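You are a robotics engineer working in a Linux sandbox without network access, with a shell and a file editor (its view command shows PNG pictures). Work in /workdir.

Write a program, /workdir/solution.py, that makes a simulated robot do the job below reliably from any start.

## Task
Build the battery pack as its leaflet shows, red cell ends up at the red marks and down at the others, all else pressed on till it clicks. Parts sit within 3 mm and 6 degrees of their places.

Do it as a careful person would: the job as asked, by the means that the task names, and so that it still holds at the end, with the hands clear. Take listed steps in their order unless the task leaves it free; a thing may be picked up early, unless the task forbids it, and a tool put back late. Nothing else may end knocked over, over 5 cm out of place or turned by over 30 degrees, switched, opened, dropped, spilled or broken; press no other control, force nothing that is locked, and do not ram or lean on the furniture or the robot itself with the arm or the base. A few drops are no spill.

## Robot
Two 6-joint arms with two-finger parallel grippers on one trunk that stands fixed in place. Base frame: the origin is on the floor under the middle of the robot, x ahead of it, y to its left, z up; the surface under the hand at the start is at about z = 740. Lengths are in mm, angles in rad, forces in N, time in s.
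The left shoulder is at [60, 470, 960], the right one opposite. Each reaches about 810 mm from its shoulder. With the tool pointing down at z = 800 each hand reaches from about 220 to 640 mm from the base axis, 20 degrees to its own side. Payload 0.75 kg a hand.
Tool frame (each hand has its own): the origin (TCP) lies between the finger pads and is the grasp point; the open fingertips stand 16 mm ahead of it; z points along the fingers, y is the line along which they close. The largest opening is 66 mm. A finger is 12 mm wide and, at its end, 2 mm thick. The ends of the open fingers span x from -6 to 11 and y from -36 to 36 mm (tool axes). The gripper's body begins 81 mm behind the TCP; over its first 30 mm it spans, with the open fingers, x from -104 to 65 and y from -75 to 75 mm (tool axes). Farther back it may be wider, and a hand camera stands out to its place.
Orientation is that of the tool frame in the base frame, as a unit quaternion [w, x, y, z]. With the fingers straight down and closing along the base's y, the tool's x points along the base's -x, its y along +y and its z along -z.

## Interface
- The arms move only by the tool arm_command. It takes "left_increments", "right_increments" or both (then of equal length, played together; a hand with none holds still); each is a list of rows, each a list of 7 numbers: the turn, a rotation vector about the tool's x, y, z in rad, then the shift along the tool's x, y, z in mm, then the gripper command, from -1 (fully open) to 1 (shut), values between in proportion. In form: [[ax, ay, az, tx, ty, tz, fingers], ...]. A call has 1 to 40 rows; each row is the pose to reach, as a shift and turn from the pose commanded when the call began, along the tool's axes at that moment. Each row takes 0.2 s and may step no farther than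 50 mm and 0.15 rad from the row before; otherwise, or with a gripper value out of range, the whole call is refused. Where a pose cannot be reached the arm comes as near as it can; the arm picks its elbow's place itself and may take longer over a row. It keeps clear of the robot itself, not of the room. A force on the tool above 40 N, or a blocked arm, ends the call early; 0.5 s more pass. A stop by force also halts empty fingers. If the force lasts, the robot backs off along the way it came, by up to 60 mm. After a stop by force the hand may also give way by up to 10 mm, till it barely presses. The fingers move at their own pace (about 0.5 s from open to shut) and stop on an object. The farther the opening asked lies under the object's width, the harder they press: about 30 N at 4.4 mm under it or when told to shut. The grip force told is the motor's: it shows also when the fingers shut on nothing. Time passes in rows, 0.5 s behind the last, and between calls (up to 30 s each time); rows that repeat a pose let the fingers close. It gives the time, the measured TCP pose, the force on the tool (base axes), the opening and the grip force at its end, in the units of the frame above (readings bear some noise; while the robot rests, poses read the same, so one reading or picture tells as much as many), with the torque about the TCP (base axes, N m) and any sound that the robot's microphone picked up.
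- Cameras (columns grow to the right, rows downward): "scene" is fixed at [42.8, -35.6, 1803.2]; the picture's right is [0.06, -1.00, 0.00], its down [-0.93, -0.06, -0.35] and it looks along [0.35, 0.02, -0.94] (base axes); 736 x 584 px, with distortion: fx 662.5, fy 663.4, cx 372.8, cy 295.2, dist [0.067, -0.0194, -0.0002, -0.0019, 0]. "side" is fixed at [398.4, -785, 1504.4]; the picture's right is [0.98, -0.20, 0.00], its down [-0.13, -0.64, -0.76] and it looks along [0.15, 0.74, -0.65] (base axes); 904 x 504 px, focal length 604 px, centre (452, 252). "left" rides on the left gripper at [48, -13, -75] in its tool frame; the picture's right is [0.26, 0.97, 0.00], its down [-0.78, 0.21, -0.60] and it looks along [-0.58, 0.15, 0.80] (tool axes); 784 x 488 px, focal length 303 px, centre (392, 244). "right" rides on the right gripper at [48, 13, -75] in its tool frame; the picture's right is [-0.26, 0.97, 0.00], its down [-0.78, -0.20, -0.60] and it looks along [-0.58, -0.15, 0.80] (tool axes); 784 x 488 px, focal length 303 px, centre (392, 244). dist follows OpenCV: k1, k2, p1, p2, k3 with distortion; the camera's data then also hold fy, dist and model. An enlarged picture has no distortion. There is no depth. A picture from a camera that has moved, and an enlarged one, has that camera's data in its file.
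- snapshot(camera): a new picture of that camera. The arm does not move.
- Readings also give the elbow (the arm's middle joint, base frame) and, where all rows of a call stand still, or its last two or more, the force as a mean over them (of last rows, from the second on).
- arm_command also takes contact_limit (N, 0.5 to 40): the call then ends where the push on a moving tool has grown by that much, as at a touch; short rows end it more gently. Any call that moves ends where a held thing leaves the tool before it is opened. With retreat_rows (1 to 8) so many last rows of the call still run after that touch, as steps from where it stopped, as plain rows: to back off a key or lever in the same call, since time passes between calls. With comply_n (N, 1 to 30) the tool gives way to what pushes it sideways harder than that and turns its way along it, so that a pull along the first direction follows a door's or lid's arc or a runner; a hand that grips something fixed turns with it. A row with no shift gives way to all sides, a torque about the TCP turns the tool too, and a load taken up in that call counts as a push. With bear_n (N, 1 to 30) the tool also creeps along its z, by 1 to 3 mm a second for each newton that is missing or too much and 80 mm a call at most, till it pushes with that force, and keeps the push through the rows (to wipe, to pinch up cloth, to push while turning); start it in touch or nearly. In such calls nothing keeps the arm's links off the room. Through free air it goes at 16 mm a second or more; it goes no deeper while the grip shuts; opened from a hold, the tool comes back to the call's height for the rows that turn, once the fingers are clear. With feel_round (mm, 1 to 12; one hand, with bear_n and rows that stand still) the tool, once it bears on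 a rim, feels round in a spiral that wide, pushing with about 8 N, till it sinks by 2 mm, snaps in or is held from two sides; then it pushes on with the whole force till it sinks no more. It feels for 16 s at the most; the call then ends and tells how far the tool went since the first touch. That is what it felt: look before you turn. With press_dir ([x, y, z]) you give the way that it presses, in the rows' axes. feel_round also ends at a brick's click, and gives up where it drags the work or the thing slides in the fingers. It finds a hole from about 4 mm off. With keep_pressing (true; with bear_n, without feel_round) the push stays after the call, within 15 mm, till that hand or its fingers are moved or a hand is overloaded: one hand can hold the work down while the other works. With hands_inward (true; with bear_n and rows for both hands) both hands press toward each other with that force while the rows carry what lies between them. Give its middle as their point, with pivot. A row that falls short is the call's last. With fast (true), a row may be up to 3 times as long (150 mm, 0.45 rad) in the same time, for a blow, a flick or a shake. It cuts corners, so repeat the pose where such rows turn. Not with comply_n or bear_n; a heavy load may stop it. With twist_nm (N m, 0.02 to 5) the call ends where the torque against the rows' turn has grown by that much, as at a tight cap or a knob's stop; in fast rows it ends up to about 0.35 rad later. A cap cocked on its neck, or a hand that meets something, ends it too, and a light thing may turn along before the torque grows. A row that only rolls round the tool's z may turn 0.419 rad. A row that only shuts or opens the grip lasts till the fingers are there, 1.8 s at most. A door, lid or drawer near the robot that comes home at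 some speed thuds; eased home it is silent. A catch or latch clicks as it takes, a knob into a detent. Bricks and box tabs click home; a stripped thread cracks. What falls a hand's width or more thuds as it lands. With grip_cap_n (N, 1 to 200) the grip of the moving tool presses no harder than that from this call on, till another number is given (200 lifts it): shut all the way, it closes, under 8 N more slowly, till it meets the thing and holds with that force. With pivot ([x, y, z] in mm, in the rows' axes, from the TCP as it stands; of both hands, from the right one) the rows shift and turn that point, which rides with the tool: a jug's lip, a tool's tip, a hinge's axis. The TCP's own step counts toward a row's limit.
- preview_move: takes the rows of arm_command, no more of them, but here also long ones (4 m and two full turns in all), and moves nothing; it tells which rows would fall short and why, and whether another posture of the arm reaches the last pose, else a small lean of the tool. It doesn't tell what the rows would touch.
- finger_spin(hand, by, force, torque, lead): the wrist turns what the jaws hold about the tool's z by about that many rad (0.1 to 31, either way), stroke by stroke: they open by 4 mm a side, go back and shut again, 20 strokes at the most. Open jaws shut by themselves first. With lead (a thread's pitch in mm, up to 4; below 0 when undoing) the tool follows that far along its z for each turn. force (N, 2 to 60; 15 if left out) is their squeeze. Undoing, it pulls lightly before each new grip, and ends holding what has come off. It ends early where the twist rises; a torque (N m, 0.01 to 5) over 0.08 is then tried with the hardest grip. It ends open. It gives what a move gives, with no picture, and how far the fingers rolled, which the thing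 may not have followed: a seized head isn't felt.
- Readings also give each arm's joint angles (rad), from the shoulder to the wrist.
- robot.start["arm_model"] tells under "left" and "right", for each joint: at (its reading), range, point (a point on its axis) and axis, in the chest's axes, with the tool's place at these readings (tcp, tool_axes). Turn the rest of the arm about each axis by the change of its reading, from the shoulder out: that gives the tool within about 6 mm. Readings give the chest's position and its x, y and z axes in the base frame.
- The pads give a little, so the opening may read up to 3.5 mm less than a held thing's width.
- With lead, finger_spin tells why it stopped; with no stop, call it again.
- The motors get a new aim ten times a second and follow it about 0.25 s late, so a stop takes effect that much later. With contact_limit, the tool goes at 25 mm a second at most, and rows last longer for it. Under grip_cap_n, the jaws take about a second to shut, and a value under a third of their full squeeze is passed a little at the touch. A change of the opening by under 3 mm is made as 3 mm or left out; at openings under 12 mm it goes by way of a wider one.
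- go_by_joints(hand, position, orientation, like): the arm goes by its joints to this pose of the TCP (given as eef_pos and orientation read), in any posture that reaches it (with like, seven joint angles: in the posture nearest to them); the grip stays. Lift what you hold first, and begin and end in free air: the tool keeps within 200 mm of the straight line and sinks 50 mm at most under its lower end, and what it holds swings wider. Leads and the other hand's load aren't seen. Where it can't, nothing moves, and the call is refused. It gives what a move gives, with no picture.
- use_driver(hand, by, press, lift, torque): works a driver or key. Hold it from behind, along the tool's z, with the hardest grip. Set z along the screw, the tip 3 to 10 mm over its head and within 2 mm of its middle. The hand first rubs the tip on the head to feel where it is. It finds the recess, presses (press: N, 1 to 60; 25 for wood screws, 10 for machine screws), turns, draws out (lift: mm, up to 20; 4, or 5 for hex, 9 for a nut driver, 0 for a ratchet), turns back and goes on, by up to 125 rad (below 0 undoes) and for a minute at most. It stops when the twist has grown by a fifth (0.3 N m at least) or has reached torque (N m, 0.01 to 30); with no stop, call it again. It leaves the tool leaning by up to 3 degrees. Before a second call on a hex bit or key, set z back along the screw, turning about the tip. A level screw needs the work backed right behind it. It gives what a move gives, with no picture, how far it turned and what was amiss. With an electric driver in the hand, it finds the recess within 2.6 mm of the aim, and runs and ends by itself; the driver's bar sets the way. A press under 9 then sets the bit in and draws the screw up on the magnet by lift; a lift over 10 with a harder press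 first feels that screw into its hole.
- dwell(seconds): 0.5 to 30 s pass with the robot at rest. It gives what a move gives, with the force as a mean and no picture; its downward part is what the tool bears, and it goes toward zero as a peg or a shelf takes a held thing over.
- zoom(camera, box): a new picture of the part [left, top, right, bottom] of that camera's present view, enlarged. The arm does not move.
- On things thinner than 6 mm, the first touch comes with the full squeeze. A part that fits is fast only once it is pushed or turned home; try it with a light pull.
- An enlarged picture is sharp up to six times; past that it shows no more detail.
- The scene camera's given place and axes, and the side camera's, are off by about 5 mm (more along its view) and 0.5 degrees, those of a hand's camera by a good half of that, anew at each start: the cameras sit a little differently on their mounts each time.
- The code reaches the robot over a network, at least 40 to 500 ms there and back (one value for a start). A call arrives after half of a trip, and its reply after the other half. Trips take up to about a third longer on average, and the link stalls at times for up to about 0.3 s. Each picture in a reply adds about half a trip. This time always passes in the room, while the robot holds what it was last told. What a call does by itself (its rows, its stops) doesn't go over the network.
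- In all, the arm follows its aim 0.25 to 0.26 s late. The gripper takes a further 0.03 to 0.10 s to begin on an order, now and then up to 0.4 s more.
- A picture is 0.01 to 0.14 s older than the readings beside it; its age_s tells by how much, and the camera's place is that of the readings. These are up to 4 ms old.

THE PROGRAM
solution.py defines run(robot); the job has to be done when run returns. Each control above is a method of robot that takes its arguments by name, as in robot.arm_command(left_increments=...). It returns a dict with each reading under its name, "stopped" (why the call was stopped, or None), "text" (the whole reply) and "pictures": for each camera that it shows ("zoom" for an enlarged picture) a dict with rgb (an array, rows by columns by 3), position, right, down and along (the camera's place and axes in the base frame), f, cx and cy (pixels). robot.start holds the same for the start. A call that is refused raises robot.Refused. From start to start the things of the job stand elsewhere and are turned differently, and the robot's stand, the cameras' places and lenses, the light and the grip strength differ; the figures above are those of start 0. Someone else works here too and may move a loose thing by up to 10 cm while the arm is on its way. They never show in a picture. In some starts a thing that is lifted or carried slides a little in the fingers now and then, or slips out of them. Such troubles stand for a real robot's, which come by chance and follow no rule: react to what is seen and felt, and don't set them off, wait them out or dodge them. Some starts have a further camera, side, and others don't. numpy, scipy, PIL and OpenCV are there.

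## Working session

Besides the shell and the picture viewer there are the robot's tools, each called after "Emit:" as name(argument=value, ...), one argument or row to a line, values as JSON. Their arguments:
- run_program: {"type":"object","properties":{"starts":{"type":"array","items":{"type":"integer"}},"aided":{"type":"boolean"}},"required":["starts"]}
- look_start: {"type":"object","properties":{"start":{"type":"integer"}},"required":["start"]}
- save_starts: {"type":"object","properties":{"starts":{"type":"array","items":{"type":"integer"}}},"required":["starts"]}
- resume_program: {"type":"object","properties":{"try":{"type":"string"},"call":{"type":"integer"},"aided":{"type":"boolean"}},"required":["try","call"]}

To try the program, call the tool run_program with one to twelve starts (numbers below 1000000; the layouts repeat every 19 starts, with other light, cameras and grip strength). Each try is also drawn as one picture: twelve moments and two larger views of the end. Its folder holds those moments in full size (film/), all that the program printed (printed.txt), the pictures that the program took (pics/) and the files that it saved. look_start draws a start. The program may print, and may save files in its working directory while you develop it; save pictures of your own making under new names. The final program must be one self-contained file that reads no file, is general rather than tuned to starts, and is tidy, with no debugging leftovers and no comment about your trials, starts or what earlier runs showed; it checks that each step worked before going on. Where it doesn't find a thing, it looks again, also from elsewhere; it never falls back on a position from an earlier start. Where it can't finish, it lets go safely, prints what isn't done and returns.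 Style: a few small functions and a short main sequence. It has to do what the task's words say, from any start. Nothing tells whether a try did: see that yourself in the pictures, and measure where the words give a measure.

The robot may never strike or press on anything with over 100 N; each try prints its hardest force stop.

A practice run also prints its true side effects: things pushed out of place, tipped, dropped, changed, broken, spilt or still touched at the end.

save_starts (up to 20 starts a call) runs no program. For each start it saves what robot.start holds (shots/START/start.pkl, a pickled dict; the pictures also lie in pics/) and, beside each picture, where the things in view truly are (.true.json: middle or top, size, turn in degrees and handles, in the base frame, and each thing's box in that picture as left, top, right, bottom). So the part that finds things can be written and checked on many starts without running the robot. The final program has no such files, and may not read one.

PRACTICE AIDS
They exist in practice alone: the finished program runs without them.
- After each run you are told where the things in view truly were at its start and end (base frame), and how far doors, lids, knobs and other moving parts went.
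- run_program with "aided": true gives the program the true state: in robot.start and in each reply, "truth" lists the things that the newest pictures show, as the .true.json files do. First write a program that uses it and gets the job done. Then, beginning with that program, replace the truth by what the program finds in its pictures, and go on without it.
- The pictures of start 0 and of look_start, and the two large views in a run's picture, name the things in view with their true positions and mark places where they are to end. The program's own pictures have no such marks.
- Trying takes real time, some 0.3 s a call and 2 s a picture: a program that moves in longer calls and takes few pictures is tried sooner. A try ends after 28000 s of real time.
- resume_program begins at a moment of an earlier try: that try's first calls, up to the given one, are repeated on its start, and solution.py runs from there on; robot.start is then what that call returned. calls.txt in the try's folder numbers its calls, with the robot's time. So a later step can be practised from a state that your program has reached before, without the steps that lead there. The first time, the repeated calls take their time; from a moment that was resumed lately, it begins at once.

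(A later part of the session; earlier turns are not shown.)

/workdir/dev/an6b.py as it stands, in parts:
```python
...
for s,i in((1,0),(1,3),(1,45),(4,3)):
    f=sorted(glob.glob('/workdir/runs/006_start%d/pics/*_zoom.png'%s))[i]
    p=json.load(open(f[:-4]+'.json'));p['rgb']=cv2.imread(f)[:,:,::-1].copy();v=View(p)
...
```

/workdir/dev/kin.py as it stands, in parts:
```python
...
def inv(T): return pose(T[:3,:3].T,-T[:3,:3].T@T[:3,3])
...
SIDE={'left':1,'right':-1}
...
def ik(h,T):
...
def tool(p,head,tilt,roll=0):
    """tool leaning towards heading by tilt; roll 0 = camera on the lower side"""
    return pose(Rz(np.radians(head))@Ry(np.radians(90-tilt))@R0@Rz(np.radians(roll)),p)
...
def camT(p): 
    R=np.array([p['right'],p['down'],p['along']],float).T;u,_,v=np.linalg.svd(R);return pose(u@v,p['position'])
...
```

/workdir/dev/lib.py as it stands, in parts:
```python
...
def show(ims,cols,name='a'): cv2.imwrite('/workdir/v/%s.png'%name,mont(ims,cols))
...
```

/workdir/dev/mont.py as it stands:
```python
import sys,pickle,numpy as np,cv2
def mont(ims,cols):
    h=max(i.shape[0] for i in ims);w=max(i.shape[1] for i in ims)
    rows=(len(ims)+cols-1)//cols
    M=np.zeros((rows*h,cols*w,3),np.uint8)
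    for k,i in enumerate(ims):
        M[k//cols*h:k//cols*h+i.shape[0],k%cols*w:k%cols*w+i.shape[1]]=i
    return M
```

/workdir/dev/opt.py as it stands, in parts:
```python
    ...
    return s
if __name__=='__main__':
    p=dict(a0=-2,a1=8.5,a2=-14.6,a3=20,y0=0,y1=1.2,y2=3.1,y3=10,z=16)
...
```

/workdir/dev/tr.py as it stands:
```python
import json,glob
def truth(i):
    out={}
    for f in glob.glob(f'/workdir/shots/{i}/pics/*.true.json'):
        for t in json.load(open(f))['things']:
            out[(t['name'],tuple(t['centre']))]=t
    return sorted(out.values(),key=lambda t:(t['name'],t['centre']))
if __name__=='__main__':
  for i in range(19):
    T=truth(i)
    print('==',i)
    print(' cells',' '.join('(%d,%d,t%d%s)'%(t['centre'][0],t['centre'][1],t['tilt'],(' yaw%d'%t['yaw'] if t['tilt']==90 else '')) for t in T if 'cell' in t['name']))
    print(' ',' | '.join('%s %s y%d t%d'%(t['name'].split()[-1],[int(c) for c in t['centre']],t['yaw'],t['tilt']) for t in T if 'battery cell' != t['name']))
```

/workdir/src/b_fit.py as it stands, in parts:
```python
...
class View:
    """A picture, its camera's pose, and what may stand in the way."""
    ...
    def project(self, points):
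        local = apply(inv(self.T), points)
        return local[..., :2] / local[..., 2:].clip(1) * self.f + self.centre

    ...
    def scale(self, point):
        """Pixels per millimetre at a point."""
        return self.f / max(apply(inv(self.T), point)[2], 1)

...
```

```bash
cd /workdir
python - <<'E'
import pickle,glob,numpy as np
for d in sorted(glob.glob('runs/00[2345]*')):
    try: L=pickle.load(open(d+'/log.pkl','rb'))
    except Exception as e: print(d,e);continue
    t=0;n=0
    for e in L:
        r=e['r']
        if e['name']=='go_by_joints' and n<3: print(d,round(r['t']-t,1),r['text'][:300].replace('\n',' | '));n+=1
        if 't' in r: t=r['t']
S=pickle.load(open('shots/0/start.pkl','rb'));print(S.keys());print(S['arm_model']['right']);print({k:v for k,v in S['pictures']['scene'].items() if k!='rgb'});print({k:v for k,v in S['pictures']['right'].items() if k!='rgb'})
E
python dev/tr.py | cut -c1-260 | head -50
```

```text
runs/002_start0 [Errno 2] No such file or directory: 'runs/002_start0/log.pkl'
runs/003_start0 1.9 t: 26.8 | left_eef_pos: [329.9, 479.3, 996.6] | left_orientation: [-0.005, 0.001, 1.0, -0.006] | left_ft_force: [3.2, -0.7, 0.5] | left_moment: [0.03, 0.06, -0.03] | left_width: 66.0 | left_gripper_force: 0.0 | left_joint angles: [-0.042, -0.262, 0.0, 2.063, 0.01, 1.351, -0.047] | left_elbow: [40.0, 468.8, 1265.1] | 
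runs/004_start0 [Errno 2] No such file or directory: 'runs/004_start0/log.pkl'
dict_keys(['stopped', 'text', 't', 'left_eef_pos', 'left_orientation', 'left_ft_force', 'left_moment', 'left_width', 'left_gripper_force', 'left_joint angles', 'left_elbow', 'right_eef_pos', 'right_orientation', 'right_ft_force', 'right_moment', 'right_width', 'right_gripper_force', 'right_joint angles', 'right_elbow', 'chest position', 'chest axes', 'pictures', 'arm_model'])
{'at': [0.96464, 0.55397, 0.0, 1.04249, 0.0014, 1.5619, 0.96011], 'range': [[-3.05433, 3.05433], [-1.81514, 1.22173], [0.0, 0.0], [0.03491, 3.10669], [-3.05433, 3.05433], [-1.8326, 2.19911], [-3.05433, 3.05433]], 'point': [[60.0, -470.0, -48.1], [60.0, -470.0, 0.0], [60.0, -470.0, 0.0], [178.8, -298.7, 223.8], [292.7, -134.4, 218.7], [349.6, -52.2, 216.1], [348.5, -53.6, 111.4]], 'axis': [[0.0, 0.0, 1.0], [-0.8218, 0.5698, 0.0], [0.0, 0.0, 0.0], [-0.8218, 0.5698, 0.0], [0.5696, 0.8215, -0.0257], [-0.8218, 0.5698, 0.0013], [-0.0107, -0.0131, -0.9999]], 'slides': [False, False, False, False, False, False, False], 'tcp': [347.6, -54.8, 16.4], 'tool_axes': [[-0.9999, -0.0035, 0.0099], [-0.0037, 0.9999, -0.013], [-0.0099, -0.0131, -0.9999]]}
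{'position': array([  42.8,  -35.6, 1803.2]), 'right': array([ 0.0638, -0.998 ,  0.    ]), 'down': array([-0.9338, -0.0597, -0.3528]), 'along': array([ 0.352 ,  0.0225, -0.9357]), 'f': 662.5, 'cx': 372.8, 'cy': 295.2, 'fy': 663.4, 'dist': array([ 0.067 , -0.0194, -0.0002, -0.0019,  0.    ]), 'model': 'radial', 'age_s': 0.039}
{'position': array([ 299. ,  -41.2, 1052. ]), 'right': array([ 0.2522,  0.9676, -0.0128]), 'down': array([ 0.7826, -0.1962,  0.5907]), 'along': array([ 0.569 , -0.159 , -0.8068]), 'f': 303.3, 'cx': 392.0, 'cy': 244.0, 'age_s': 0.045}
== 0
 cells (456,252,t0) (466,191,t0) (473,125,t0) (496,90,t0) (496,282,t180) (556,90,t180) (556,186,t180) (556,282,t180) (578,238,t0) (654,113,t90 yaw-85)
  lid [467, -336, 781] y4 t0 | fuse [605, -8, 756] y27 t90 | gauge [618, 199, 759] y-11 t90 | board [466, -220, 767] y-90 t0 | button [327, 94, 758] y-164 t90 | block [313, 50, 765] y7 t0
== 1
 cells (433,239,t0) (452,174,t0) (459,17,t0) (469,125,t0) (496,282,t180) (556,90,t180) (556,186,t180) (556,234,t0) (556,282,t180) (587,132,t0)
  lid [561, -220, 781] y-90 t0 | fuse [280, 21, 745] y42 t90 | gauge [391, -2, 759] y105 t90 | board [466, -220, 767] y-90 t0 | button [572, 31, 758] y132 t90 | block [381, -144, 765] y108 t0
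== 2
 cells (437,262,t0) (449,136,t0) (458,80,t0) (496,282,t180) (519,192,t0) (556,90,t180) (556,186,t180) (556,234,t0) (556,282,t180) (591,123,t0)
  lid [351, -334, 781] y-18 t0 | fuse [590, 248, 756] y-81 t90 | gauge [350, 251, 759] y-79 t90 | board [466, -220, 767] y-90 t0 | button [586, -17, 758] y-122 t90 | block [353, 50, 765] y-133 t0
== 3
 cells (454,217,t0) (459,265,t0) (496,138,t0) (496,282,t180) (503,60,t0) (556,90,t180) (556,186,t180) (556,282,t180) (583,124,t0) (613,259,t0)
  lid [534, -252, 781] y84 t0 | fuse [455, 72, 756] y89 t90 | gauge [627, 146, 756] y0 t110 | board [466, -220, 767] y-90 t0 | button [419, 44, 758] y126 t90 | block [436, -32, 765] y139 t0
== 4
 cells (396,111,t0) (459,207,t0) (496,138,t0) (496,282,t180) (520,190,t0) (556,90,t180) (556,138,t0) (556,186,t180) (556,234,t0) (556,282,t180)
  lid [544, -290, 781] y-76 t0 | fuse [614, 24, 756] y88 t90 | gauge [429, 19, 759] y40 t90 | board [466, -220, 767] y-90 t0 | button [338, -310, 758] y-121 t90 | block [433, -55, 765] y-140 t0
== 5
 cells (397,57,t0) (459,79,t0) (496,136,t0) (496,184,t0) (496,232,t180) (538,169,t0) (556,40,t180) (556,88,t0) (556,136,t180) (556,232,t180)
  lid [592, -204, 781] y-83 t0 | fuse [394, 3, 756] y-45 t90 | gauge [634, 227, 752] y-84 t36 | board [466, -270, 767] y-90 t0 | button [403, -76, 758] y-45 t90 | block [322, -103, 765] y-143 t0
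== 6
 cells (462,193,t0) (463,92,t0) (496,138,t0) (496,234,t0) (496,282,t180) (556,90,t180) (556,186,t180) (556,282,t180) (655,218,t90 yaw85) (670,140,t90 yaw88)
  lid [572, -300, 781] y104 t0 | fuse [614, 39, 756] y-99 t90 | gauge [413, -3, 759] y-62 t90 | board [466, -220, 767] y-90 t0 | button [354, -241, 758] y-12 t90 | block [320, 191, 765] y117 t0
== 7
 cells (449,67,t0) (453,169,t0) (486,17,t0) (496,232,t180) (521,154,t0) (556,40,t180) (556,136,t180) (556,232,t180) (580,74,t0) (609,176,t0)
  lid [573, -273, 781] y-74 t0 | fuse [599, 230, 756] y52 t90 | gauge [454, 104, 759] y-72 t90 | board [466, -270, 767] y-90 t0 | button [367, -83, 758] y-138 t90 | block [398, -35, 765] y-94 t0
== 8
 cells (450,138,t0) (471,233,t0) (496,284,t0) (496,332,t180) (515,205,t0) (556,140,t180) (556,236,t180) (556,332,t180) (584,193,t0) (598,288,t0)
  lid [338, 3, 781] y-108 t0 | fuse [293, -103, 750] y-5 t90 | gauge [372, 356, 759] y88 t90 | board [466, -170, 767] y-90 t0 | button [443, -10, 758] y134 t90 | block [355, 244, 765] y42 t0
== 9
 cells (460,238,t0) (472,62,t0) (496,138,t0) (496,186,t0) (496,282,t180) (556,90,t180) (556,186,t180) (556,282,t180) (614,109,t0) (654,224,t90 yaw94)
  lid [566, -315, 781] y-106 t0 | fuse [273, -211, 745] y1 t90 | gauge [578, 51, 759] y-134 t90 | board [466, -220, 767] y-90 t0 | button [277, -101, 747] y148 t90 | block [435, 301, 765] y-67 t0
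== 10
 cells (410,29,t0) (461,176,t0) (496,138,t0) (496,234,t0) (496,282,t180) (530,231,t0) (556,90,t180) (556,138,t0) (556,186,t180) (556,282,t180)
  lid [398, -56, 781] y166 t0 | fuse [412, 359, 745] y-6 t90 | gauge [580, -28, 759] y-118 t90 | board [466, -220, 767] y-90 t0 | button [611, -91, 758] y-81 t90 | block [329, 58, 765] y-1 t0
== 11
 cells (398,198,t0) (414,48,t0) (440,115,t0) (459,265,t0) (496,282,t180) (530,128,t0) (531,247,t0) (556,90,t180) (556,186,t180) (556,282,t180)
  lid [561, -220, 781] y-90 t0 | fuse [572, -20, 756] y-136 t90 | gauge [609, -12, 759] y-34 t90 | board [466, -220, 767] y-90 t0 | button [351, -264, 758] y173 t90 | block [357, 278, 765] y-103 t0
== 12
 cells (428,89,t0) (463,149,t0) (465,199,t0) (496,234,t0) (496,282,t180) (556,90,t180) (556,186,t180) (556,282,t180) (595,116,t0) (612,217,t0)
  lid [540, -305, 781] y86 t0 | fuse [322, -62, 756] y-90 t90 | gauge [616, 286, 759] y18 t90 | board [466, -220, 767] y-90 t0 | button [444, -59, 758] y-160 t90 | block [313, 26, 765] y151 t0
== 13
 cells (400,142,t0) (421,57,t0) (457,202,t0) (460,254,t0) (496,282,t180) (537,151,t0) (556,90,t180) (556,186,t180) (556,234,t0) (556,282,t180)
  lid [582, -187, 781] y-106 t0 | fuse [311, -29, 756] y163 t90 | gauge [354, -64, 759] y-60 t90 | board [466, -220, 767] y-90 t0 | button [279, 18, 749] y-156 t48 | block [599, 45, 765] y-71 t0
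== 14
 cells (435,134,t0) (462,72,t0) (471,226,t0) (496,186,t0) (496,282,t180) (556,90,t180) (556,186,t180) (556,282,t180) (579,151,t0) (602,216,t0)
  lid [325, -161, 781] y74 t0 | fuse [610, 18, 756] y59 t90 | gauge [464, 280, 759] y22 t90 | board [466, -220, 767] y-90 t0 | button [399, -156, 758] y-17 t90 | block [597, 263, 765] y-9 t0
== 15
 cells (430,221,t0) (469,153,t0) (496,90,t0) (496,282,t180) (522,189,t0) (556,90,t180) (556,186,t180) (556,282,t180) (602,259,t0) (603,157,t0)
  lid [362, 2, 781] y31 t0 | fuse [413, -234, 756] y-30 t90 | gauge [592, 87, 759] y16 t90 | board [466, -220, 767] y-90 t0 | button [311, -202, 758] y-164 t90 | block [438, 309, 765] y-12 t0
== 16
 cells (384,52,t0) (429,217,t0) (455,121,t0) (496,186,t0) (496,282,t180) (556,90,t180) (556,138,t0) (556,186,t180) (556,282,t180) (585,236,t0)
```

View /workdir/start0/pics/000_scene.png

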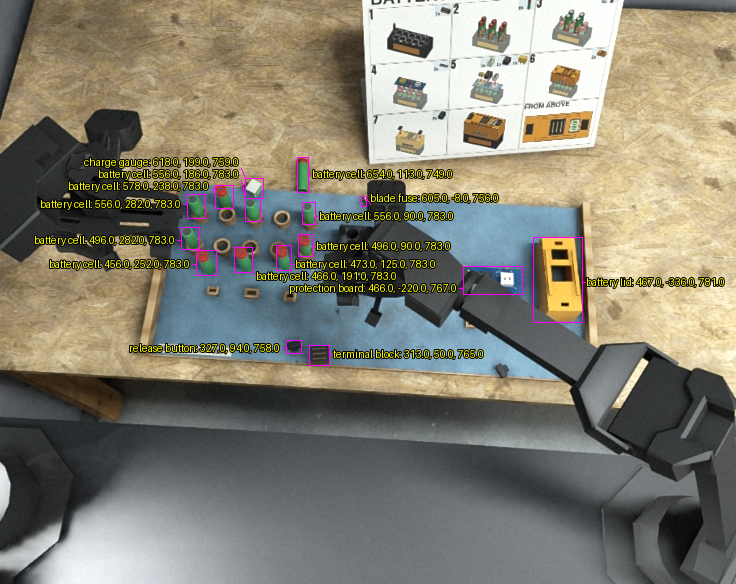

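```bash
cd /workdir && cat > dev/x5.py <<'E'
def run(robot):
    from scipy.spatial.transform import Rotation as Ro
    for h,s in SIDE.items():
        T=tool([330,480*s,1000],0,0);x,y,z,w=Ro.from_matrix(T[:3,:3]).as_quat()
        robot.go_by_joints(hand=h,position=[float(v) for v in T[:3,3]],orientation=[w,x,y,z],like=[float(v) for v in np.insert(ik(h,T),2,0)])
    p=robot.snapshot(camera='scene')['pictures']['scene']
    C=camT(p);P=np.array([[x,y,z,1] for x in(230,720) for y in(-440,440) for z in(740,820)])@inv(C).T
    uv=P[:,:2]/P[:,2:3]*p['f']+[p['cx'],p['cy']];H,W=p['rgb'].shape[:2]
    lo=uv.min(0).clip(0);hi=np.minimum(uv.max(0),[W,H]);w=np.array([W,H])/4
    n=np.ceil((hi-lo-w)/(w-6)).astype(int)+1;print(lo.round(),hi.round(),n,W,H,p['f'])
    for u in np.linspace(lo[0],hi[0]-w[0],n[0]):
        for v in np.linspace(lo[1],hi[1]-w[1],n[1]):
            robot.zoom(camera='scene',box=[int(u),int(v),int(u)+int(w[0]),int(v)+int(w[1])])
E
cat dev/kin.py dev/x5.py > solution.py
```

```text
(no output)
```

Emit:
run_program(
  starts=[19,20,21,22,23,24,25,26,27,28],
)

```text
start 19: the program ran to its end; ended at 5 s after 15 calls; force stops 0; side effects: none; picture: runs/007_start19/film.png
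truly, at the start (base frame, mm): battery cell middle [578.0, 238.0, 783.0], turned -18.0 degrees; battery cell middle [556.0, 90.0, 783.0], turned -90.0 degrees; battery cell middle [473.0, 125.0, 783.0], turned 41.0 degrees; battery cell middle [496.0, 282.0, 783.0], turned -90.0 degrees; battery cell middle [654.0, 113.0, 749.0], turned -85.0 degrees; battery cell middle [466.0, 191.0, 783.0], turned 149.0 degrees; battery cell middle [556.0, 186.0, 783.0], turned -90.0 degrees; battery cell middle [496.0, 90.0, 783.0], turned -90.0 degrees; battery cell middle [556.0, 282.0, 783.0], turned -90.0 degrees; battery cell middle [456.0, 252.0, 783.0], turned -130.0 degrees; protection board middle [466.0, -220.0, 767.0], turned -90.0 degrees; blade fuse middle [605.0, -8.0, 756.0], turned 27.0 degrees; terminal block middle [313.0, 50.0, 765.0], turned 7.0 degrees; charge gauge middle [618.0, 199.0, 759.0], turned -11.0 degrees; battery lid middle [467.0, -336.0, 781.0], turned 4.0 degrees; release button middle [327.0, 94.0, 758.0], turned -164.0 degrees
truly, at the end (base frame, mm): battery cell middle [578.0, 238.0, 783.0], turned -18.0 degrees; battery cell middle [556.0, 90.0, 783.0], turned -90.0 degrees; battery cell middle [473.0, 125.0, 783.0], turned 41.0 degrees; battery cell middle [496.0, 282.0, 783.0], turned -90.0 degrees; battery cell middle [654.0, 113.0, 749.0], turned -85.0 degrees; battery cell middle [466.0, 191.0, 783.0], turned 149.0 degrees; battery cell middle [556.0, 186.0, 783.0], turned -90.0 degrees; battery cell middle [496.0, 90.0, 783.0], turned -90.0 degrees; battery cell middle [556.0, 282.0, 783.0], turned -90.0 degrees; battery cell middle [456.0, 252.0, 783.0], turned -130.0 degrees; protection board middle [466.0, -220.0, 767.0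], turned -90.0 degrees; blade fuse middle [605.0, -8.0, 756.0], turned 27.0 degrees; terminal block middle [313.0, 50.0, 765.0], turned 7.0 degrees; charge gauge middle [618.0, 199.0, 759.0], turned -11.0 degrees; battery lid middle [467.0, -336.0, 781.0], turned 4.0 degrees; release button middle [327.0, 94.0, 758.0], turned -164.0 degrees
[107. 116.] [656. 536.] [4 3] 736 584 584.4

start 20: the program ran to its end; ended at 4 s after 12 calls; force stops 0; side effects: none; picture: runs/007_start20/film.png
truly, at the start (base frame, mm): battery cell middle [556.0, 234.0, 783.0], turned -90.0 degrees; battery cell middle [556.0, 90.0, 783.0], turned -90.0 degrees; battery cell middle [469.0, 125.0, 783.0], turned -57.0 degrees; battery cell middle [496.0, 282.0, 783.0], turned -90.0 degrees; battery cell middle [587.0, 132.0, 783.0], turned -63.0 degrees; battery cell middle [452.0, 174.0, 783.0], turned 129.0 degrees; battery cell middle [556.0, 186.0, 783.0], turned -90.0 degrees; battery cell middle [459.0, 17.0, 783.0], turned 123.0 degrees; battery cell middle [556.0, 282.0, 783.0], turned -90.0 degrees; battery cell middle [433.0, 239.0, 783.0], turned -55.0 degrees; protection board middle [466.0, -220.0, 767.0], turned -90.0 degrees; blade fuse middle [280.0, 21.0, 745.0], turned 42.0 degrees; terminal block middle [381.0, -144.0, 765.0], turned 108.0 degrees; charge gauge middle [391.0, -2.0, 759.0], turned 105.0 degrees; battery lid middle [561.0, -220.0, 781.0], turned -90.0 degrees; release button middle [572.0, 31.0, 758.0], turned 132.0 degrees
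truly, at the end (base frame, mm): battery cell middle [556.0, 234.0, 783.0], turned -90.0 degrees; battery cell middle [556.0, 90.0, 783.0], turned -90.0 degrees; battery cell middle [469.0, 125.0, 783.0], turned -57.0 degrees; battery cell middle [496.0, 282.0, 783.0], turned -90.0 degrees; battery cell middle [587.0, 132.0, 783.0], turned -63.0 degrees; battery cell middle [452.0, 174.0, 783.0], turned 129.0 degrees; battery cell middle [556.0, 186.0, 783.0], turned -90.0 degrees; battery cell middle [459.0, 17.0, 783.0], turned 123.0 degrees; battery cell middle [556.0, 282.0, 783.0], turned -90.0 degrees; battery cell middle [433.0, 239.0, 783.0], turned -55.0 degrees; protection board middle [466.0, -220.0, 767.0], turned -90.0 degrees; blade fuse middle [280.0, 21.0, 745.0], turned 42.0 degrees; terminal block middle [381.0, -144.0, 765.0], turned 108.0 degrees; charge gauge middle [391.0, -2.0, 759.0], turned 105.0 degrees; battery lid middle [561.0, -220.0, 781.0], turned -90.0 degrees; release button middle [572.0, 31.0, 758.0], turned 132.0 degrees
[106. 142.] [625. 472.] [3 3] 736 584 778.2

start 21: the program ran to its end; ended at 6 s after 15 calls; force stops 0; side effects: none; picture: runs/007_start21/film.png
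truly, at the start (base frame, mm): battery cell middle [556.0, 234.0, 783.0], turned -90.0 degrees; battery cell middle [556.0, 90.0, 783.0], turned -90.0 degrees; battery cell middle [449.0, 136.0, 783.0], turned 162.0 degrees; battery cell middle [496.0, 282.0, 783.0], turned -90.0 degrees; battery cell middle [591.0, 123.0, 783.0], turned -40.0 degrees; battery cell middle [519.0, 192.0, 783.0], turned 119.0 degrees; battery cell middle [556.0, 186.0, 783.0], turned -90.0 degrees; battery cell middle [458.0, 80.0, 783.0], turned -149.0 degrees; battery cell middle [556.0, 282.0, 783.0], turned -90.0 degrees; battery cell middle [437.0, 262.0, 783.0], turned 72.0 degrees; protection board middle [466.0, -220.0, 767.0], turned -90.0 degrees; blade fuse middle [590.0, 248.0, 756.0], turned -81.0 degrees; terminal block middle [353.0, 50.0, 765.0], turned -133.0 degrees; charge gauge middle [350.0, 251.0, 759.0], turned -79.0 degrees; battery lid middle [351.0, -334.0, 781.0], turned -18.0 degrees; release button middle [586.0, -18.0, 758.0], turned -122.0 degrees
truly, at the end (base frame, mm): battery cell middle [556.0, 234.0, 783.0], turned -90.0 degrees; battery cell middle [556.0, 90.0, 783.0], turned -90.0 degrees; battery cell middle [449.0, 136.0, 783.0], turned 162.0 degrees; battery cell middle [496.0, 282.0, 783.0], turned -90.0 degrees; battery cell middle [591.0, 123.0, 783.0], turned -40.0 degrees; battery cell middle [519.0, 192.0, 783.0], turned 119.0 degrees; battery cell middle [556.0, 186.0, 783.0], turned -90.0 degrees; battery cell middle [458.0, 80.0, 783.0], turned -149.0 degrees; battery cell middle [556.0, 282.0, 783.0], turned -90.0 degrees; battery cell middle [437.0, 262.0, 783.0], turned 72.0 degrees; protection board middle [466.0, -220.0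, 767.0], turned -90.0 degrees; blade fuse middle [590.0, 248.0, 756.0], turned -81.0 degrees; terminal block middle [353.0, 50.0, 765.0], turned -133.0 degrees; charge gauge middle [350.0, 251.0, 759.0], turned -79.0 degrees; battery lid middle [351.0, -334.0, 781.0], turned -18.0 degrees; release button middle [586.0, -18.0, 758.0], turned -122.0 degrees
[62. 62.] [645. 475.] [4 3] 736 584 628.6

start 22: the program ran to its end; ended at 8 s after 15 calls; force stops 0; side effects: none; picture: runs/007_start22/film.png
truly, at the start (base frame, mm): battery cell middle [613.0, 259.0, 783.0], turned 37.0 degrees; battery cell middle [556.0, 90.0, 783.0], turned -90.0 degrees; battery cell middle [496.0, 138.0, 783.0], turned -90.0 degrees; battery cell middle [496.0, 282.0, 783.0], turned -90.0 degrees; battery cell middle [583.0, 124.0, 783.0], turned -161.0 degrees; battery cell middle [454.0, 217.0, 783.0], turned 82.0 degrees; battery cell middle [556.0, 186.0, 783.0], turned -90.0 degrees; battery cell middle [503.0, 60.0, 783.0], turned 11.0 degrees; battery cell middle [556.0, 282.0, 783.0], turned -90.0 degrees; battery cell middle [459.0, 265.0, 783.0], turned -135.0 degrees; protection board middle [466.0, -220.0, 767.0], turned -90.0 degrees; blade fuse middle [455.0, 72.0, 756.0], turned 89.0 degrees; terminal block middle [436.0, -32.0, 765.0], turned 139.0 degrees; charge gauge middle [627.0, 146.0, 756.0], turned 0.0 degrees; battery lid middle [534.0, -252.0, 781.0], turned 84.0 degrees; release button middle [419.0, 44.0, 758.0], turned 126.0 degrees
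truly, at the end (base frame, mm): battery cell middle [613.0, 259.0, 783.0], turned 37.0 degrees; battery cell middle [556.0, 90.0, 783.0], turned -90.0 degrees; battery cell middle [496.0, 138.0, 783.0], turned -90.0 degrees; battery cell middle [496.0, 282.0, 783.0], turned -90.0 degrees; battery cell middle [583.0, 124.0, 783.0], turned -161.0 degrees; battery cell middle [454.0, 217.0, 783.0], turned 82.0 degrees; battery cell middle [556.0, 186.0, 783.0], turned -90.0 degrees; battery cell middle [503.0, 60.0, 783.0], turned 11.0 degrees; battery cell middle [556.0, 282.0, 783.0], turned -90.0 degrees; battery cell middle [459.0, 265.0, 783.0], turned -135.0 degrees; protection board middle [466.0, -220.0, 767.0], turned -90.0 degrees; blade fuse middle [455.0, 72.0, 756.0], turned 89.0 degrees; terminal block middle [436.0, -32.0, 765.0], turned 139.0 degrees; charge gauge middle [627.0, 146.0, 756.0], turned 0.0 degrees; battery lid middle [534.0, -252.0, 781.0], turned 84.0 degrees; release button middle [419.0, 44.0, 758.0], turned 126.0 degrees
[ 40. 159.] [727. 545.] [4 3] 736 584 736.7

start 23: the program ran to its end; ended at 6 s after 15 calls; force stops 0; side effects: none; picture: runs/007_start23/film.png
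truly, at the start (base frame, mm): battery cell middle [556.0, 234.0, 783.0], turned -90.0 degrees; battery cell middle [556.0, 90.0, 783.0], turned -90.0 degrees; battery cell middle [496.0, 138.0, 783.0], turned -90.0 degrees; battery cell middle [496.0, 282.0, 783.0], turned -90.0 degrees; battery cell middle [556.0, 138.0, 783.0], turned -90.0 degrees; battery cell middle [520.0, 190.0, 783.0], turned -99.0 degrees; battery cell middle [556.0, 186.0, 783.0], turned -90.0 degrees; battery cell middle [396.0, 111.0, 783.0], turned -160.0 degrees; battery cell middle [556.0, 282.0, 783.0], turned -90.0 degrees; battery cell middle [459.0, 207.0, 783.0], turned -36.0 degrees; protection board middle [466.0, -220.0, 767.0], turned -90.0 degrees; blade fuse middle [614.0, 24.0, 756.0], turned 88.0 degrees; terminal block middle [433.0, -55.0, 765.0], turned -140.0 degrees; charge gauge middle [429.0, 19.0, 759.0], turned 40.0 degrees; battery lid middle [544.0, -290.0, 781.0], turned -76.0 degrees; release button middle [338.0, -310.0, 758.0], turned -121.0 degrees
truly, at the end (base frame, mm): battery cell middle [556.0, 234.0, 783.0], turned -90.0 degrees; battery cell middle [556.0, 90.0, 783.0], turned -90.0 degrees; battery cell middle [496.0, 138.0, 783.0], turned -90.0 degrees; battery cell middle [496.0, 282.0, 783.0], turned -90.0 degrees; battery cell middle [556.0, 138.0, 783.0], turned -90.0 degrees; battery cell middle [520.0, 190.0, 783.0], turned -99.0 degrees; battery cell middle [556.0, 186.0, 783.0], turned -90.0 degrees; battery cell middle [396.0, 111.0, 783.0], turned -160.0 degrees; battery cell middle [556.0, 282.0, 783.0], turned -90.0 degrees; battery cell middle [459.0, 207.0, 783.0], turned -36.0 degrees; protection board middle [466.0,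 -220.0, 767.0], turned -90.0 degrees; blade fuse middle [614.0, 24.0, 756.0], turned 88.0 degrees; terminal block middle [433.0, -55.0, 765.0], turned -140.0 degrees; charge gauge middle [429.0, 19.0, 759.0], turned 40.0 degrees; battery lid middle [544.0, -290.0, 781.0], turned -76.0 degrees; release button middle [338.0, -310.0, 758.0], turned -121.0 degrees
[ 55. 153.] [670. 484.] [4 3] 736 584 663.8

start 24: the program ran to its end; ended at 6 s after 15 calls; force stops 0; side effects: none; picture: runs/007_start24/film.png
truly, at the start (base frame, mm): battery cell middle [537.0, 170.0, 783.0], turned -123.0 degrees; battery cell middle [556.0, 40.0, 783.0], turned -90.0 degrees; battery cell middle [459.0, 79.0, 783.0], turned -122.0 degrees; battery cell middle [496.0, 232.0, 783.0], turned -90.0 degrees; battery cell middle [556.0, 88.0, 783.0], turned -90.0 degrees; battery cell middle [496.0, 136.0, 783.0], turned -90.0 degrees; battery cell middle [556.0, 136.0, 783.0], turned -90.0 degrees; battery cell middle [397.0, 57.0, 783.0], turned 171.0 degrees; battery cell middle [556.0, 232.0, 783.0], turned -90.0 degrees; battery cell middle [496.0, 184.0, 783.0], turned -90.0 degrees; protection board middle [466.0, -270.0, 767.0], turned -90.0 degrees; blade fuse middle [394.0, 3.0, 756.0], turned -45.0 degrees; terminal block middle [322.0, -103.0, 765.0], turned -143.0 degrees; charge gauge middle [634.0, 228.0, 752.0], turned -84.0 degrees; battery lid middle [592.0, -204.0, 781.0], turned -83.0 degrees; release button middle [403.0, -76.0, 758.0], turned -45.0 degrees
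truly, at the end (base frame, mm): battery cell middle [537.0, 170.0, 783.0], turned -123.0 degrees; battery cell middle [556.0, 40.0, 783.0], turned -90.0 degrees; battery cell middle [459.0, 79.0, 783.0], turned -122.0 degrees; battery cell middle [496.0, 232.0, 783.0], turned -90.0 degrees; battery cell middle [556.0, 88.0, 783.0], turned -90.0 degrees; battery cell middle [496.0, 136.0, 783.0], turned -90.0 degrees; battery cell middle [556.0, 136.0, 783.0], turned -90.0 degrees; battery cell middle [397.0, 57.0, 783.0], turned 171.0 degrees; battery cell middle [556.0, 232.0, 783.0], turned -90.0 degrees; battery cell middle [496.0, 184.0, 783.0], turned -90.0 degrees; protection board middle [466.0, -270.0, 767.0], turned -90.0 degrees; blade fuse middle [394.0, 3.0, 756.0], turned -45.0 degrees; terminal block middle [322.0, -103.0, 765.0], turned -143.0 degrees; charge gauge middle [634.0, 228.0, 752.0], turned -84.0 degrees; battery lid middle [592.0, -204.0, 781.0], turned -83.0 degrees; release button middle [403.0, -76.0, 758.0], turned -45.0 degrees
[21. 90.] [627. 438.] [4 3] 736 584 681.4

start 25: the program ran to its end; ended at 9 s after 15 calls; force stops 0; side effects: none; picture: runs/007_start25/film.png
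truly, at the start (base frame, mm): battery cell middle [655.0, 218.0, 749.0], turned 85.0 degrees; battery cell middle [556.0, 90.0, 783.0], turned -90.0 degrees; battery cell middle [496.0, 138.0, 783.0], turned -90.0 degrees; battery cell middle [496.0, 282.0, 783.0], turned -90.0 degrees; battery cell middle [670.0, 140.0, 749.0], turned 88.0 degrees; battery cell middle [462.0, 193.0, 783.0], turned -29.0 degrees; battery cell middle [556.0, 186.0, 783.0], turned -90.0 degrees; battery cell middle [463.0, 92.0, 783.0], turned -168.0 degrees; battery cell middle [556.0, 282.0, 783.0], turned -90.0 degrees; battery cell middle [496.0, 234.0, 783.0], turned -90.0 degrees; protection board middle [466.0, -220.0, 767.0], turned -90.0 degrees; blade fuse middle [614.0, 39.0, 756.0], turned -99.0 degrees; terminal block middle [320.0, 191.0, 765.0], turned 117.0 degrees; charge gauge middle [413.0, -3.0, 759.0], turned -62.0 degrees; battery lid middle [572.0, -300.0, 781.0], turned 104.0 degrees; release button middle [354.0, -241.0, 758.0], turned -12.0 degrees
truly, at the end (base frame, mm): battery cell middle [655.0, 218.0, 749.0], turned 85.0 degrees; battery cell middle [556.0, 90.0, 783.0], turned -90.0 degrees; battery cell middle [496.0, 138.0, 783.0], turned -90.0 degrees; battery cell middle [496.0, 282.0, 783.0], turned -90.0 degrees; battery cell middle [670.0, 140.0, 749.0], turned 88.0 degrees; battery cell middle [462.0, 193.0, 783.0], turned -29.0 degrees; battery cell middle [556.0, 186.0, 783.0], turned -90.0 degrees; battery cell middle [463.0, 92.0, 783.0], turned -168.0 degrees; battery cell middle [556.0, 282.0, 783.0], turned -90.0 degrees; battery cell middle [496.0, 234.0, 783.0], turned -90.0 degrees; protection board middle [466.0, -220.0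, 767.0], turned -90.0 degrees; blade fuse middle [614.0, 39.0, 756.0], turned -99.0 degrees; terminal block middle [320.0, 191.0, 765.0], turned 117.0 degrees; charge gauge middle [413.0, -3.0, 759.0], turned -62.0 degrees; battery lid middle [572.0, -300.0, 781.0], turned 104.0 degrees; release button middle [354.0, -241.0, 758.0], turned -12.0 degrees
[ 85. 115.] [613. 584.] [3 4] 736 584 778.2

start 26: the program ran to its end; ended at 6 s after 15 calls; force stops 0; side effects: none; picture: runs/007_start26/film.png
truly, at the start (base frame, mm): battery cell middle [609.0, 176.0, 783.0], turned -105.0 degrees; battery cell middle [556.0, 40.0, 783.0], turned -90.0 degrees; battery cell middle [449.0, 67.0, 783.0], turned -149.0 degrees; battery cell middle [496.0, 232.0, 783.0], turned -90.0 degrees; battery cell middle [580.0, 74.0, 783.0], turned 168.0 degrees; battery cell middle [521.0, 154.0, 783.0], turned -95.0 degrees; battery cell middle [556.0, 136.0, 783.0], turned -90.0 degrees; battery cell middle [486.0, 17.0, 783.0], turned -57.0 degrees; battery cell middle [556.0, 232.0, 783.0], turned -90.0 degrees; battery cell middle [453.0, 169.0, 783.0], turned 176.0 degrees; protection board middle [466.0, -270.0, 767.0], turned -90.0 degrees; blade fuse middle [600.0, 230.0, 756.0], turned 52.0 degrees; terminal block middle [398.0, -35.0, 765.0], turned -95.0 degrees; charge gauge middle [454.0, 104.0, 759.0], turned -72.0 degrees; battery lid middle [573.0, -273.0, 781.0], turned -74.0 degrees; release button middle [367.0, -83.0, 758.0], turned -138.0 degrees
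truly, at the end (base frame, mm): battery cell middle [609.0, 176.0, 783.0], turned -105.0 degrees; battery cell middle [556.0, 40.0, 783.0], turned -90.0 degrees; battery cell middle [449.0, 67.0, 783.0], turned -149.0 degrees; battery cell middle [496.0, 232.0, 783.0], turned -90.0 degrees; battery cell middle [580.0, 74.0, 783.0], turned 168.0 degrees; battery cell middle [521.0, 154.0, 783.0], turned -95.0 degrees; battery cell middle [556.0, 136.0, 783.0], turned -90.0 degrees; battery cell middle [486.0, 17.0, 783.0], turned -57.0 degrees; battery cell middle [556.0, 232.0, 783.0], turned -90.0 degrees; battery cell middle [453.0, 169.0, 783.0], turned 176.0 degrees; protection board middle [466.0, -270.0, 767.0], turned -90.0 degrees; blade fuse middle [600.0, 230.0, 756.0], turned 52.0 degrees; terminal block middle [398.0, -35.0, 765.0], turned -95.0 degrees; charge gauge middle [454.0, 104.0, 759.0], turned -72.0 degrees; battery lid middle [573.0, -273.0, 781.0], turned -74.0 degrees; release button middle [367.0, -83.0, 758.0], turned -138.0 degrees
[ 55. 122.] [582. 584.] [3 4] 736 584 778.2

start 27: the program ran to its end; ended at 15 s after 19 calls; force stops 0; side effects: none; picture: runs/007_start27/film.png
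truly, at the start (base frame, mm): battery cell middle [598.0, 288.0, 783.0], turned 139.0 degrees; battery cell middle [556.0, 140.0, 783.0], turned -90.0 degrees; battery cell middle [515.0, 205.0, 783.0], turned 106.0 degrees; battery cell middle [496.0, 332.0, 783.0], turned -90.0 degrees; battery cell middle [584.0, 193.0, 783.0], turned 167.0 degrees; battery cell middle [471.0, 233.0, 783.0], turned 24.0 degrees; battery cell middle [556.0, 236.0, 783.0], turned -90.0 degrees; battery cell middle [450.0, 138.0, 783.0], turned -6.0 degrees; battery cell middle [556.0, 332.0, 783.0], turned -90.0 degrees; battery cell middle [496.0, 284.0, 783.0], turned -90.0 degrees; protection board middle [466.0, -170.0, 767.0], turned -90.0 degrees; blade fuse middle [293.0, -103.0, 750.0], turned -5.0 degrees; terminal block middle [355.0, 244.0, 765.0], turned 42.0 degrees; charge gauge middle [372.0, 356.0, 759.0], turned 88.0 degrees; battery lid middle [338.0, 3.0, 781.0], turned -108.0 degrees; release button middle [443.0, -10.0, 758.0], turned 134.0 degrees
truly, at the end (base frame, mm): battery cell middle [598.0, 288.0, 783.0], turned 139.0 degrees; battery cell middle [556.0, 140.0, 783.0], turned -90.0 degrees; battery cell middle [515.0, 205.0, 783.0], turned 106.0 degrees; battery cell middle [496.0, 332.0, 783.0], turned -90.0 degrees; battery cell middle [584.0, 193.0, 783.0], turned 167.0 degrees; battery cell middle [471.0, 233.0, 783.0], turned 24.0 degrees; battery cell middle [556.0, 236.0, 783.0], turned -90.0 degrees; battery cell middle [450.0, 138.0, 783.0], turned -6.0 degrees; battery cell middle [556.0, 332.0, 783.0], turned -90.0 degrees; battery cell middle [496.0, 284.0, 783.0], turned -90.0 degrees; protection board middle [466.0, -170.0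, 767.0], turned -90.0 degrees; blade fuse middle [293.0, -103.0, 750.0], turned -5.0 degrees; terminal block middle [355.0, 244.0, 765.0], turned 42.0 degrees; charge gauge middle [372.0, 356.0, 759.0], turned 88.0 degrees; battery lid middle [338.0, 3.0, 781.0], turned -108.0 degrees; release button middle [443.0, -10.0, 758.0], turned 134.0 degrees
[65. 96.] [696. 584.] [4 4] 736 584 665.0

start 28: the program ran to its end; ended at 13 s after 19 calls; force stops 0; side effects: none; picture: runs/007_start28/film.png
truly, at the start (base frame, mm): battery cell middle [654.0, 224.0, 749.0], turned 94.0 degrees; battery cell middle [556.0, 90.0, 783.0], turned -90.0 degrees; battery cell middle [496.0, 138.0, 783.0], turned -90.0 degrees; battery cell middle [496.0, 282.0, 783.0], turned -90.0 degrees; battery cell middle [614.0, 109.0, 783.0], turned 149.0 degrees; battery cell middle [496.0, 186.0, 783.0], turned -90.0 degrees; battery cell middle [556.0, 186.0, 783.0], turned -90.0 degrees; battery cell middle [472.0, 62.0, 783.0], turned 118.0 degrees; battery cell middle [556.0, 282.0, 783.0], turned -90.0 degrees; battery cell middle [460.0, 238.0, 783.0], turned -2.0 degrees; protection board middle [466.0, -220.0, 767.0], turned -90.0 degrees; blade fuse middle [273.0, -211.0, 745.0], turned 1.0 degrees; terminal block middle [435.0, 301.0, 765.0], turned -67.0 degrees; charge gauge middle [578.0, 51.0, 759.0], turned -134.0 degrees; battery lid middle [566.0, -315.0, 781.0], turned -106.0 degrees; release button middle [277.0, -101.0, 747.0], turned 148.0 degrees
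truly, at the end (base frame, mm): battery cell middle [654.0, 224.0, 749.0], turned 94.0 degrees; battery cell middle [556.0, 90.0, 783.0], turned -90.0 degrees; battery cell middle [496.0, 138.0, 783.0], turned -90.0 degrees; battery cell middle [496.0, 282.0, 783.0], turned -90.0 degrees; battery cell middle [614.0, 109.0, 783.0], turned 149.0 degrees; battery cell middle [496.0, 186.0, 783.0], turned -90.0 degrees; battery cell middle [556.0, 186.0, 783.0], turned -90.0 degrees; battery cell middle [472.0, 62.0, 783.0], turned 118.0 degrees; battery cell middle [556.0, 282.0, 783.0], turned -90.0 degrees; battery cell middle [460.0, 238.0, 783.0], turned -2.0 degrees; protection board middle [466.0, -220.0, 767.0], turned -90.0 degrees; blade fuse middle [273.0, -211.0, 745.0], turned 1.0 degrees; terminal block middle [435.0, 301.0, 765.0], turned -67.0 degrees; charge gauge middle [578.0, 51.0, 759.0], turned -134.0 degrees; battery lid middle [566.0, -315.0, 781.0], turned -106.0 degrees; release button middle [277.0, -101.0, 747.0], turned 148.0 degrees
[133.  35.] [687. 584.] [4 4] 736 584 634.8
```

```bash
cd /workdir/dev && cat > sv.py <<'E'
from lib import *
def tiles(s):
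    d=sorted(glob.glob('/workdir/runs/*_start%d'%s))[0];out=[]
    for f in sorted(glob.glob(d+'/pics/*_zoom.png')):
        p=json.load(open(f[:-4]+'.json'));p['rgb']=cv2.imread(f)[:,:,::-1].copy();out.append(p)
    return out
def stitch(ps):
    f=ps[0]['f'];H,W=ps[0]['rgb'].shape[:2]
    lo=np.min([[-p['cx']*f/p['f'],-p['cy']*f/p['f']] for p in ps],0);hi=np.max([[(W-p['cx'])*f/p['f'],(H-p['cy'])*f/p['f']] for p in ps],0)
    size=(hi-lo).astype(int);rgb=np.zeros((size[1],size[0],3),np.uint8)
    for p in ps:
        k=f/p['f'];M=np.array([[k,0,-lo[0]-.5-k*(p['cx']-.5)],[0,k,-lo[1]-.5-k*(p['cy']-.5)]])
        cv2.warpAffine(p['rgb'],M,tuple(size),rgb,cv2.INTER_LINEAR,cv2.BORDER_TRANSPARENT)
    return dict(ps[0],rgb=rgb,cx=-lo[0],cy=-lo[1])
def plan(v,z=751,k=1.):
    xs=np.arange(740,220,-1/k);ys=np.arange(450,-450,-1/k);P=np.stack(np.broadcast_arrays(xs[:,None],ys[None],z),-1)
    return cv2.remap(v.rgb,v.project(P).astype(np.float32),None,cv2.INTER_LINEAR)
if __name__=='__main__':
    ps=tiles(19)
    for p in ps[:5]: print({k:v for k,v in p.items() if k!='rgb'})
    ims=[]
    for s in range(19,29):
        v=View(stitch(tiles(s)));print(s,v.T[:3,3],v.scale([500,0,751]),v.size)
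        im=cv2.resize(plan(v,k=2),None,fx=.42,fy=.42,interpolation=cv2.INTER_AREA)[:,:,::-1].copy();cv2.putText(im,str(s),(5,20),0,.7,(0,0,255),2);ims.append(im)
    show(ims[:6],2,'a');show(ims[6:],2,'b')
E
python sv.py
```

```text
{'position': [138.9, 159.7, 1821.9], 'right': [-0.4079, -0.913, 0.0], 'down': [-0.8543, 0.3817, -0.3527], 'along': [0.322, -0.1439, -0.9357], 'f': 2349.5, 'cx': 1056.9, 'cy': 717.6, 'age_s': 0.11}
{'position': [138.9, 159.7, 1821.9], 'right': [-0.4079, -0.913, 0.0], 'down': [-0.8543, 0.3817, -0.3527], 'along': [0.322, -0.1439, -0.9357], 'f': 2341.8, 'cx': 1055.4, 'cy': 168.5, 'age_s': 0.097}
{'position': [138.9, 159.7, 1821.9], 'right': [-0.4079, -0.913, 0.0], 'down': [-0.8543, 0.3817, -0.3527], 'along': [0.322, -0.1439, -0.9357], 'f': 2357.4, 'cx': 1057.7, 'cy': -376.3, 'age_s': 0.117}
{'position': [138.9, 159.7, 1821.9], 'right': [-0.4079, -0.913, 0.0], 'down': [-0.8543, 0.3817, -0.3527], 'along': [0.322, -0.1439, -0.9357], 'f': 2348.3, 'cx': 578.5, 'cy': 718.7, 'age_s': 0.094}
{'position': [138.9, 159.7, 1821.9], 'right': [-0.4079, -0.913, 0.0], 'down': [-0.8543, 0.3817, -0.3527], 'along': [0.322, -0.1439, -0.9357], 'f': 2337.8, 'cx': 577.5, 'cy': 168.5, 'age_s': 0.115}
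19 [ 138.9  159.7 1821.9] 2.05854783836448 [2190 1678]
20 [  56.8   34.6 2171.6] 2.0954430601619474 [2075 1320]
21 [ 281.9  -77.7 1855. ] 2.2505677983722143 [2333 1648]
22 [ 149.    26.2 1797.4] 2.682846713767762 [2735 1536]
23 [ 279.   -14.2 1803.1] 2.482597965931042 [2453 1319]
24 [  64.4  -93.2 1800.4] 2.412604521573159 [2412 1396]
25 [  65.4 -398.6 2165.9] 2.038424883031897 [2109 1872]
26 [  84.7 -482.8 2137. ] 2.054000343716602 [2104 1845]
27 [ 258.1  -85.4 1853.7] 2.3639385145891807 [2520 1944]
28 [ 355.9 -111.6 1829.5] 2.348609210481781 [2224 2197]
```

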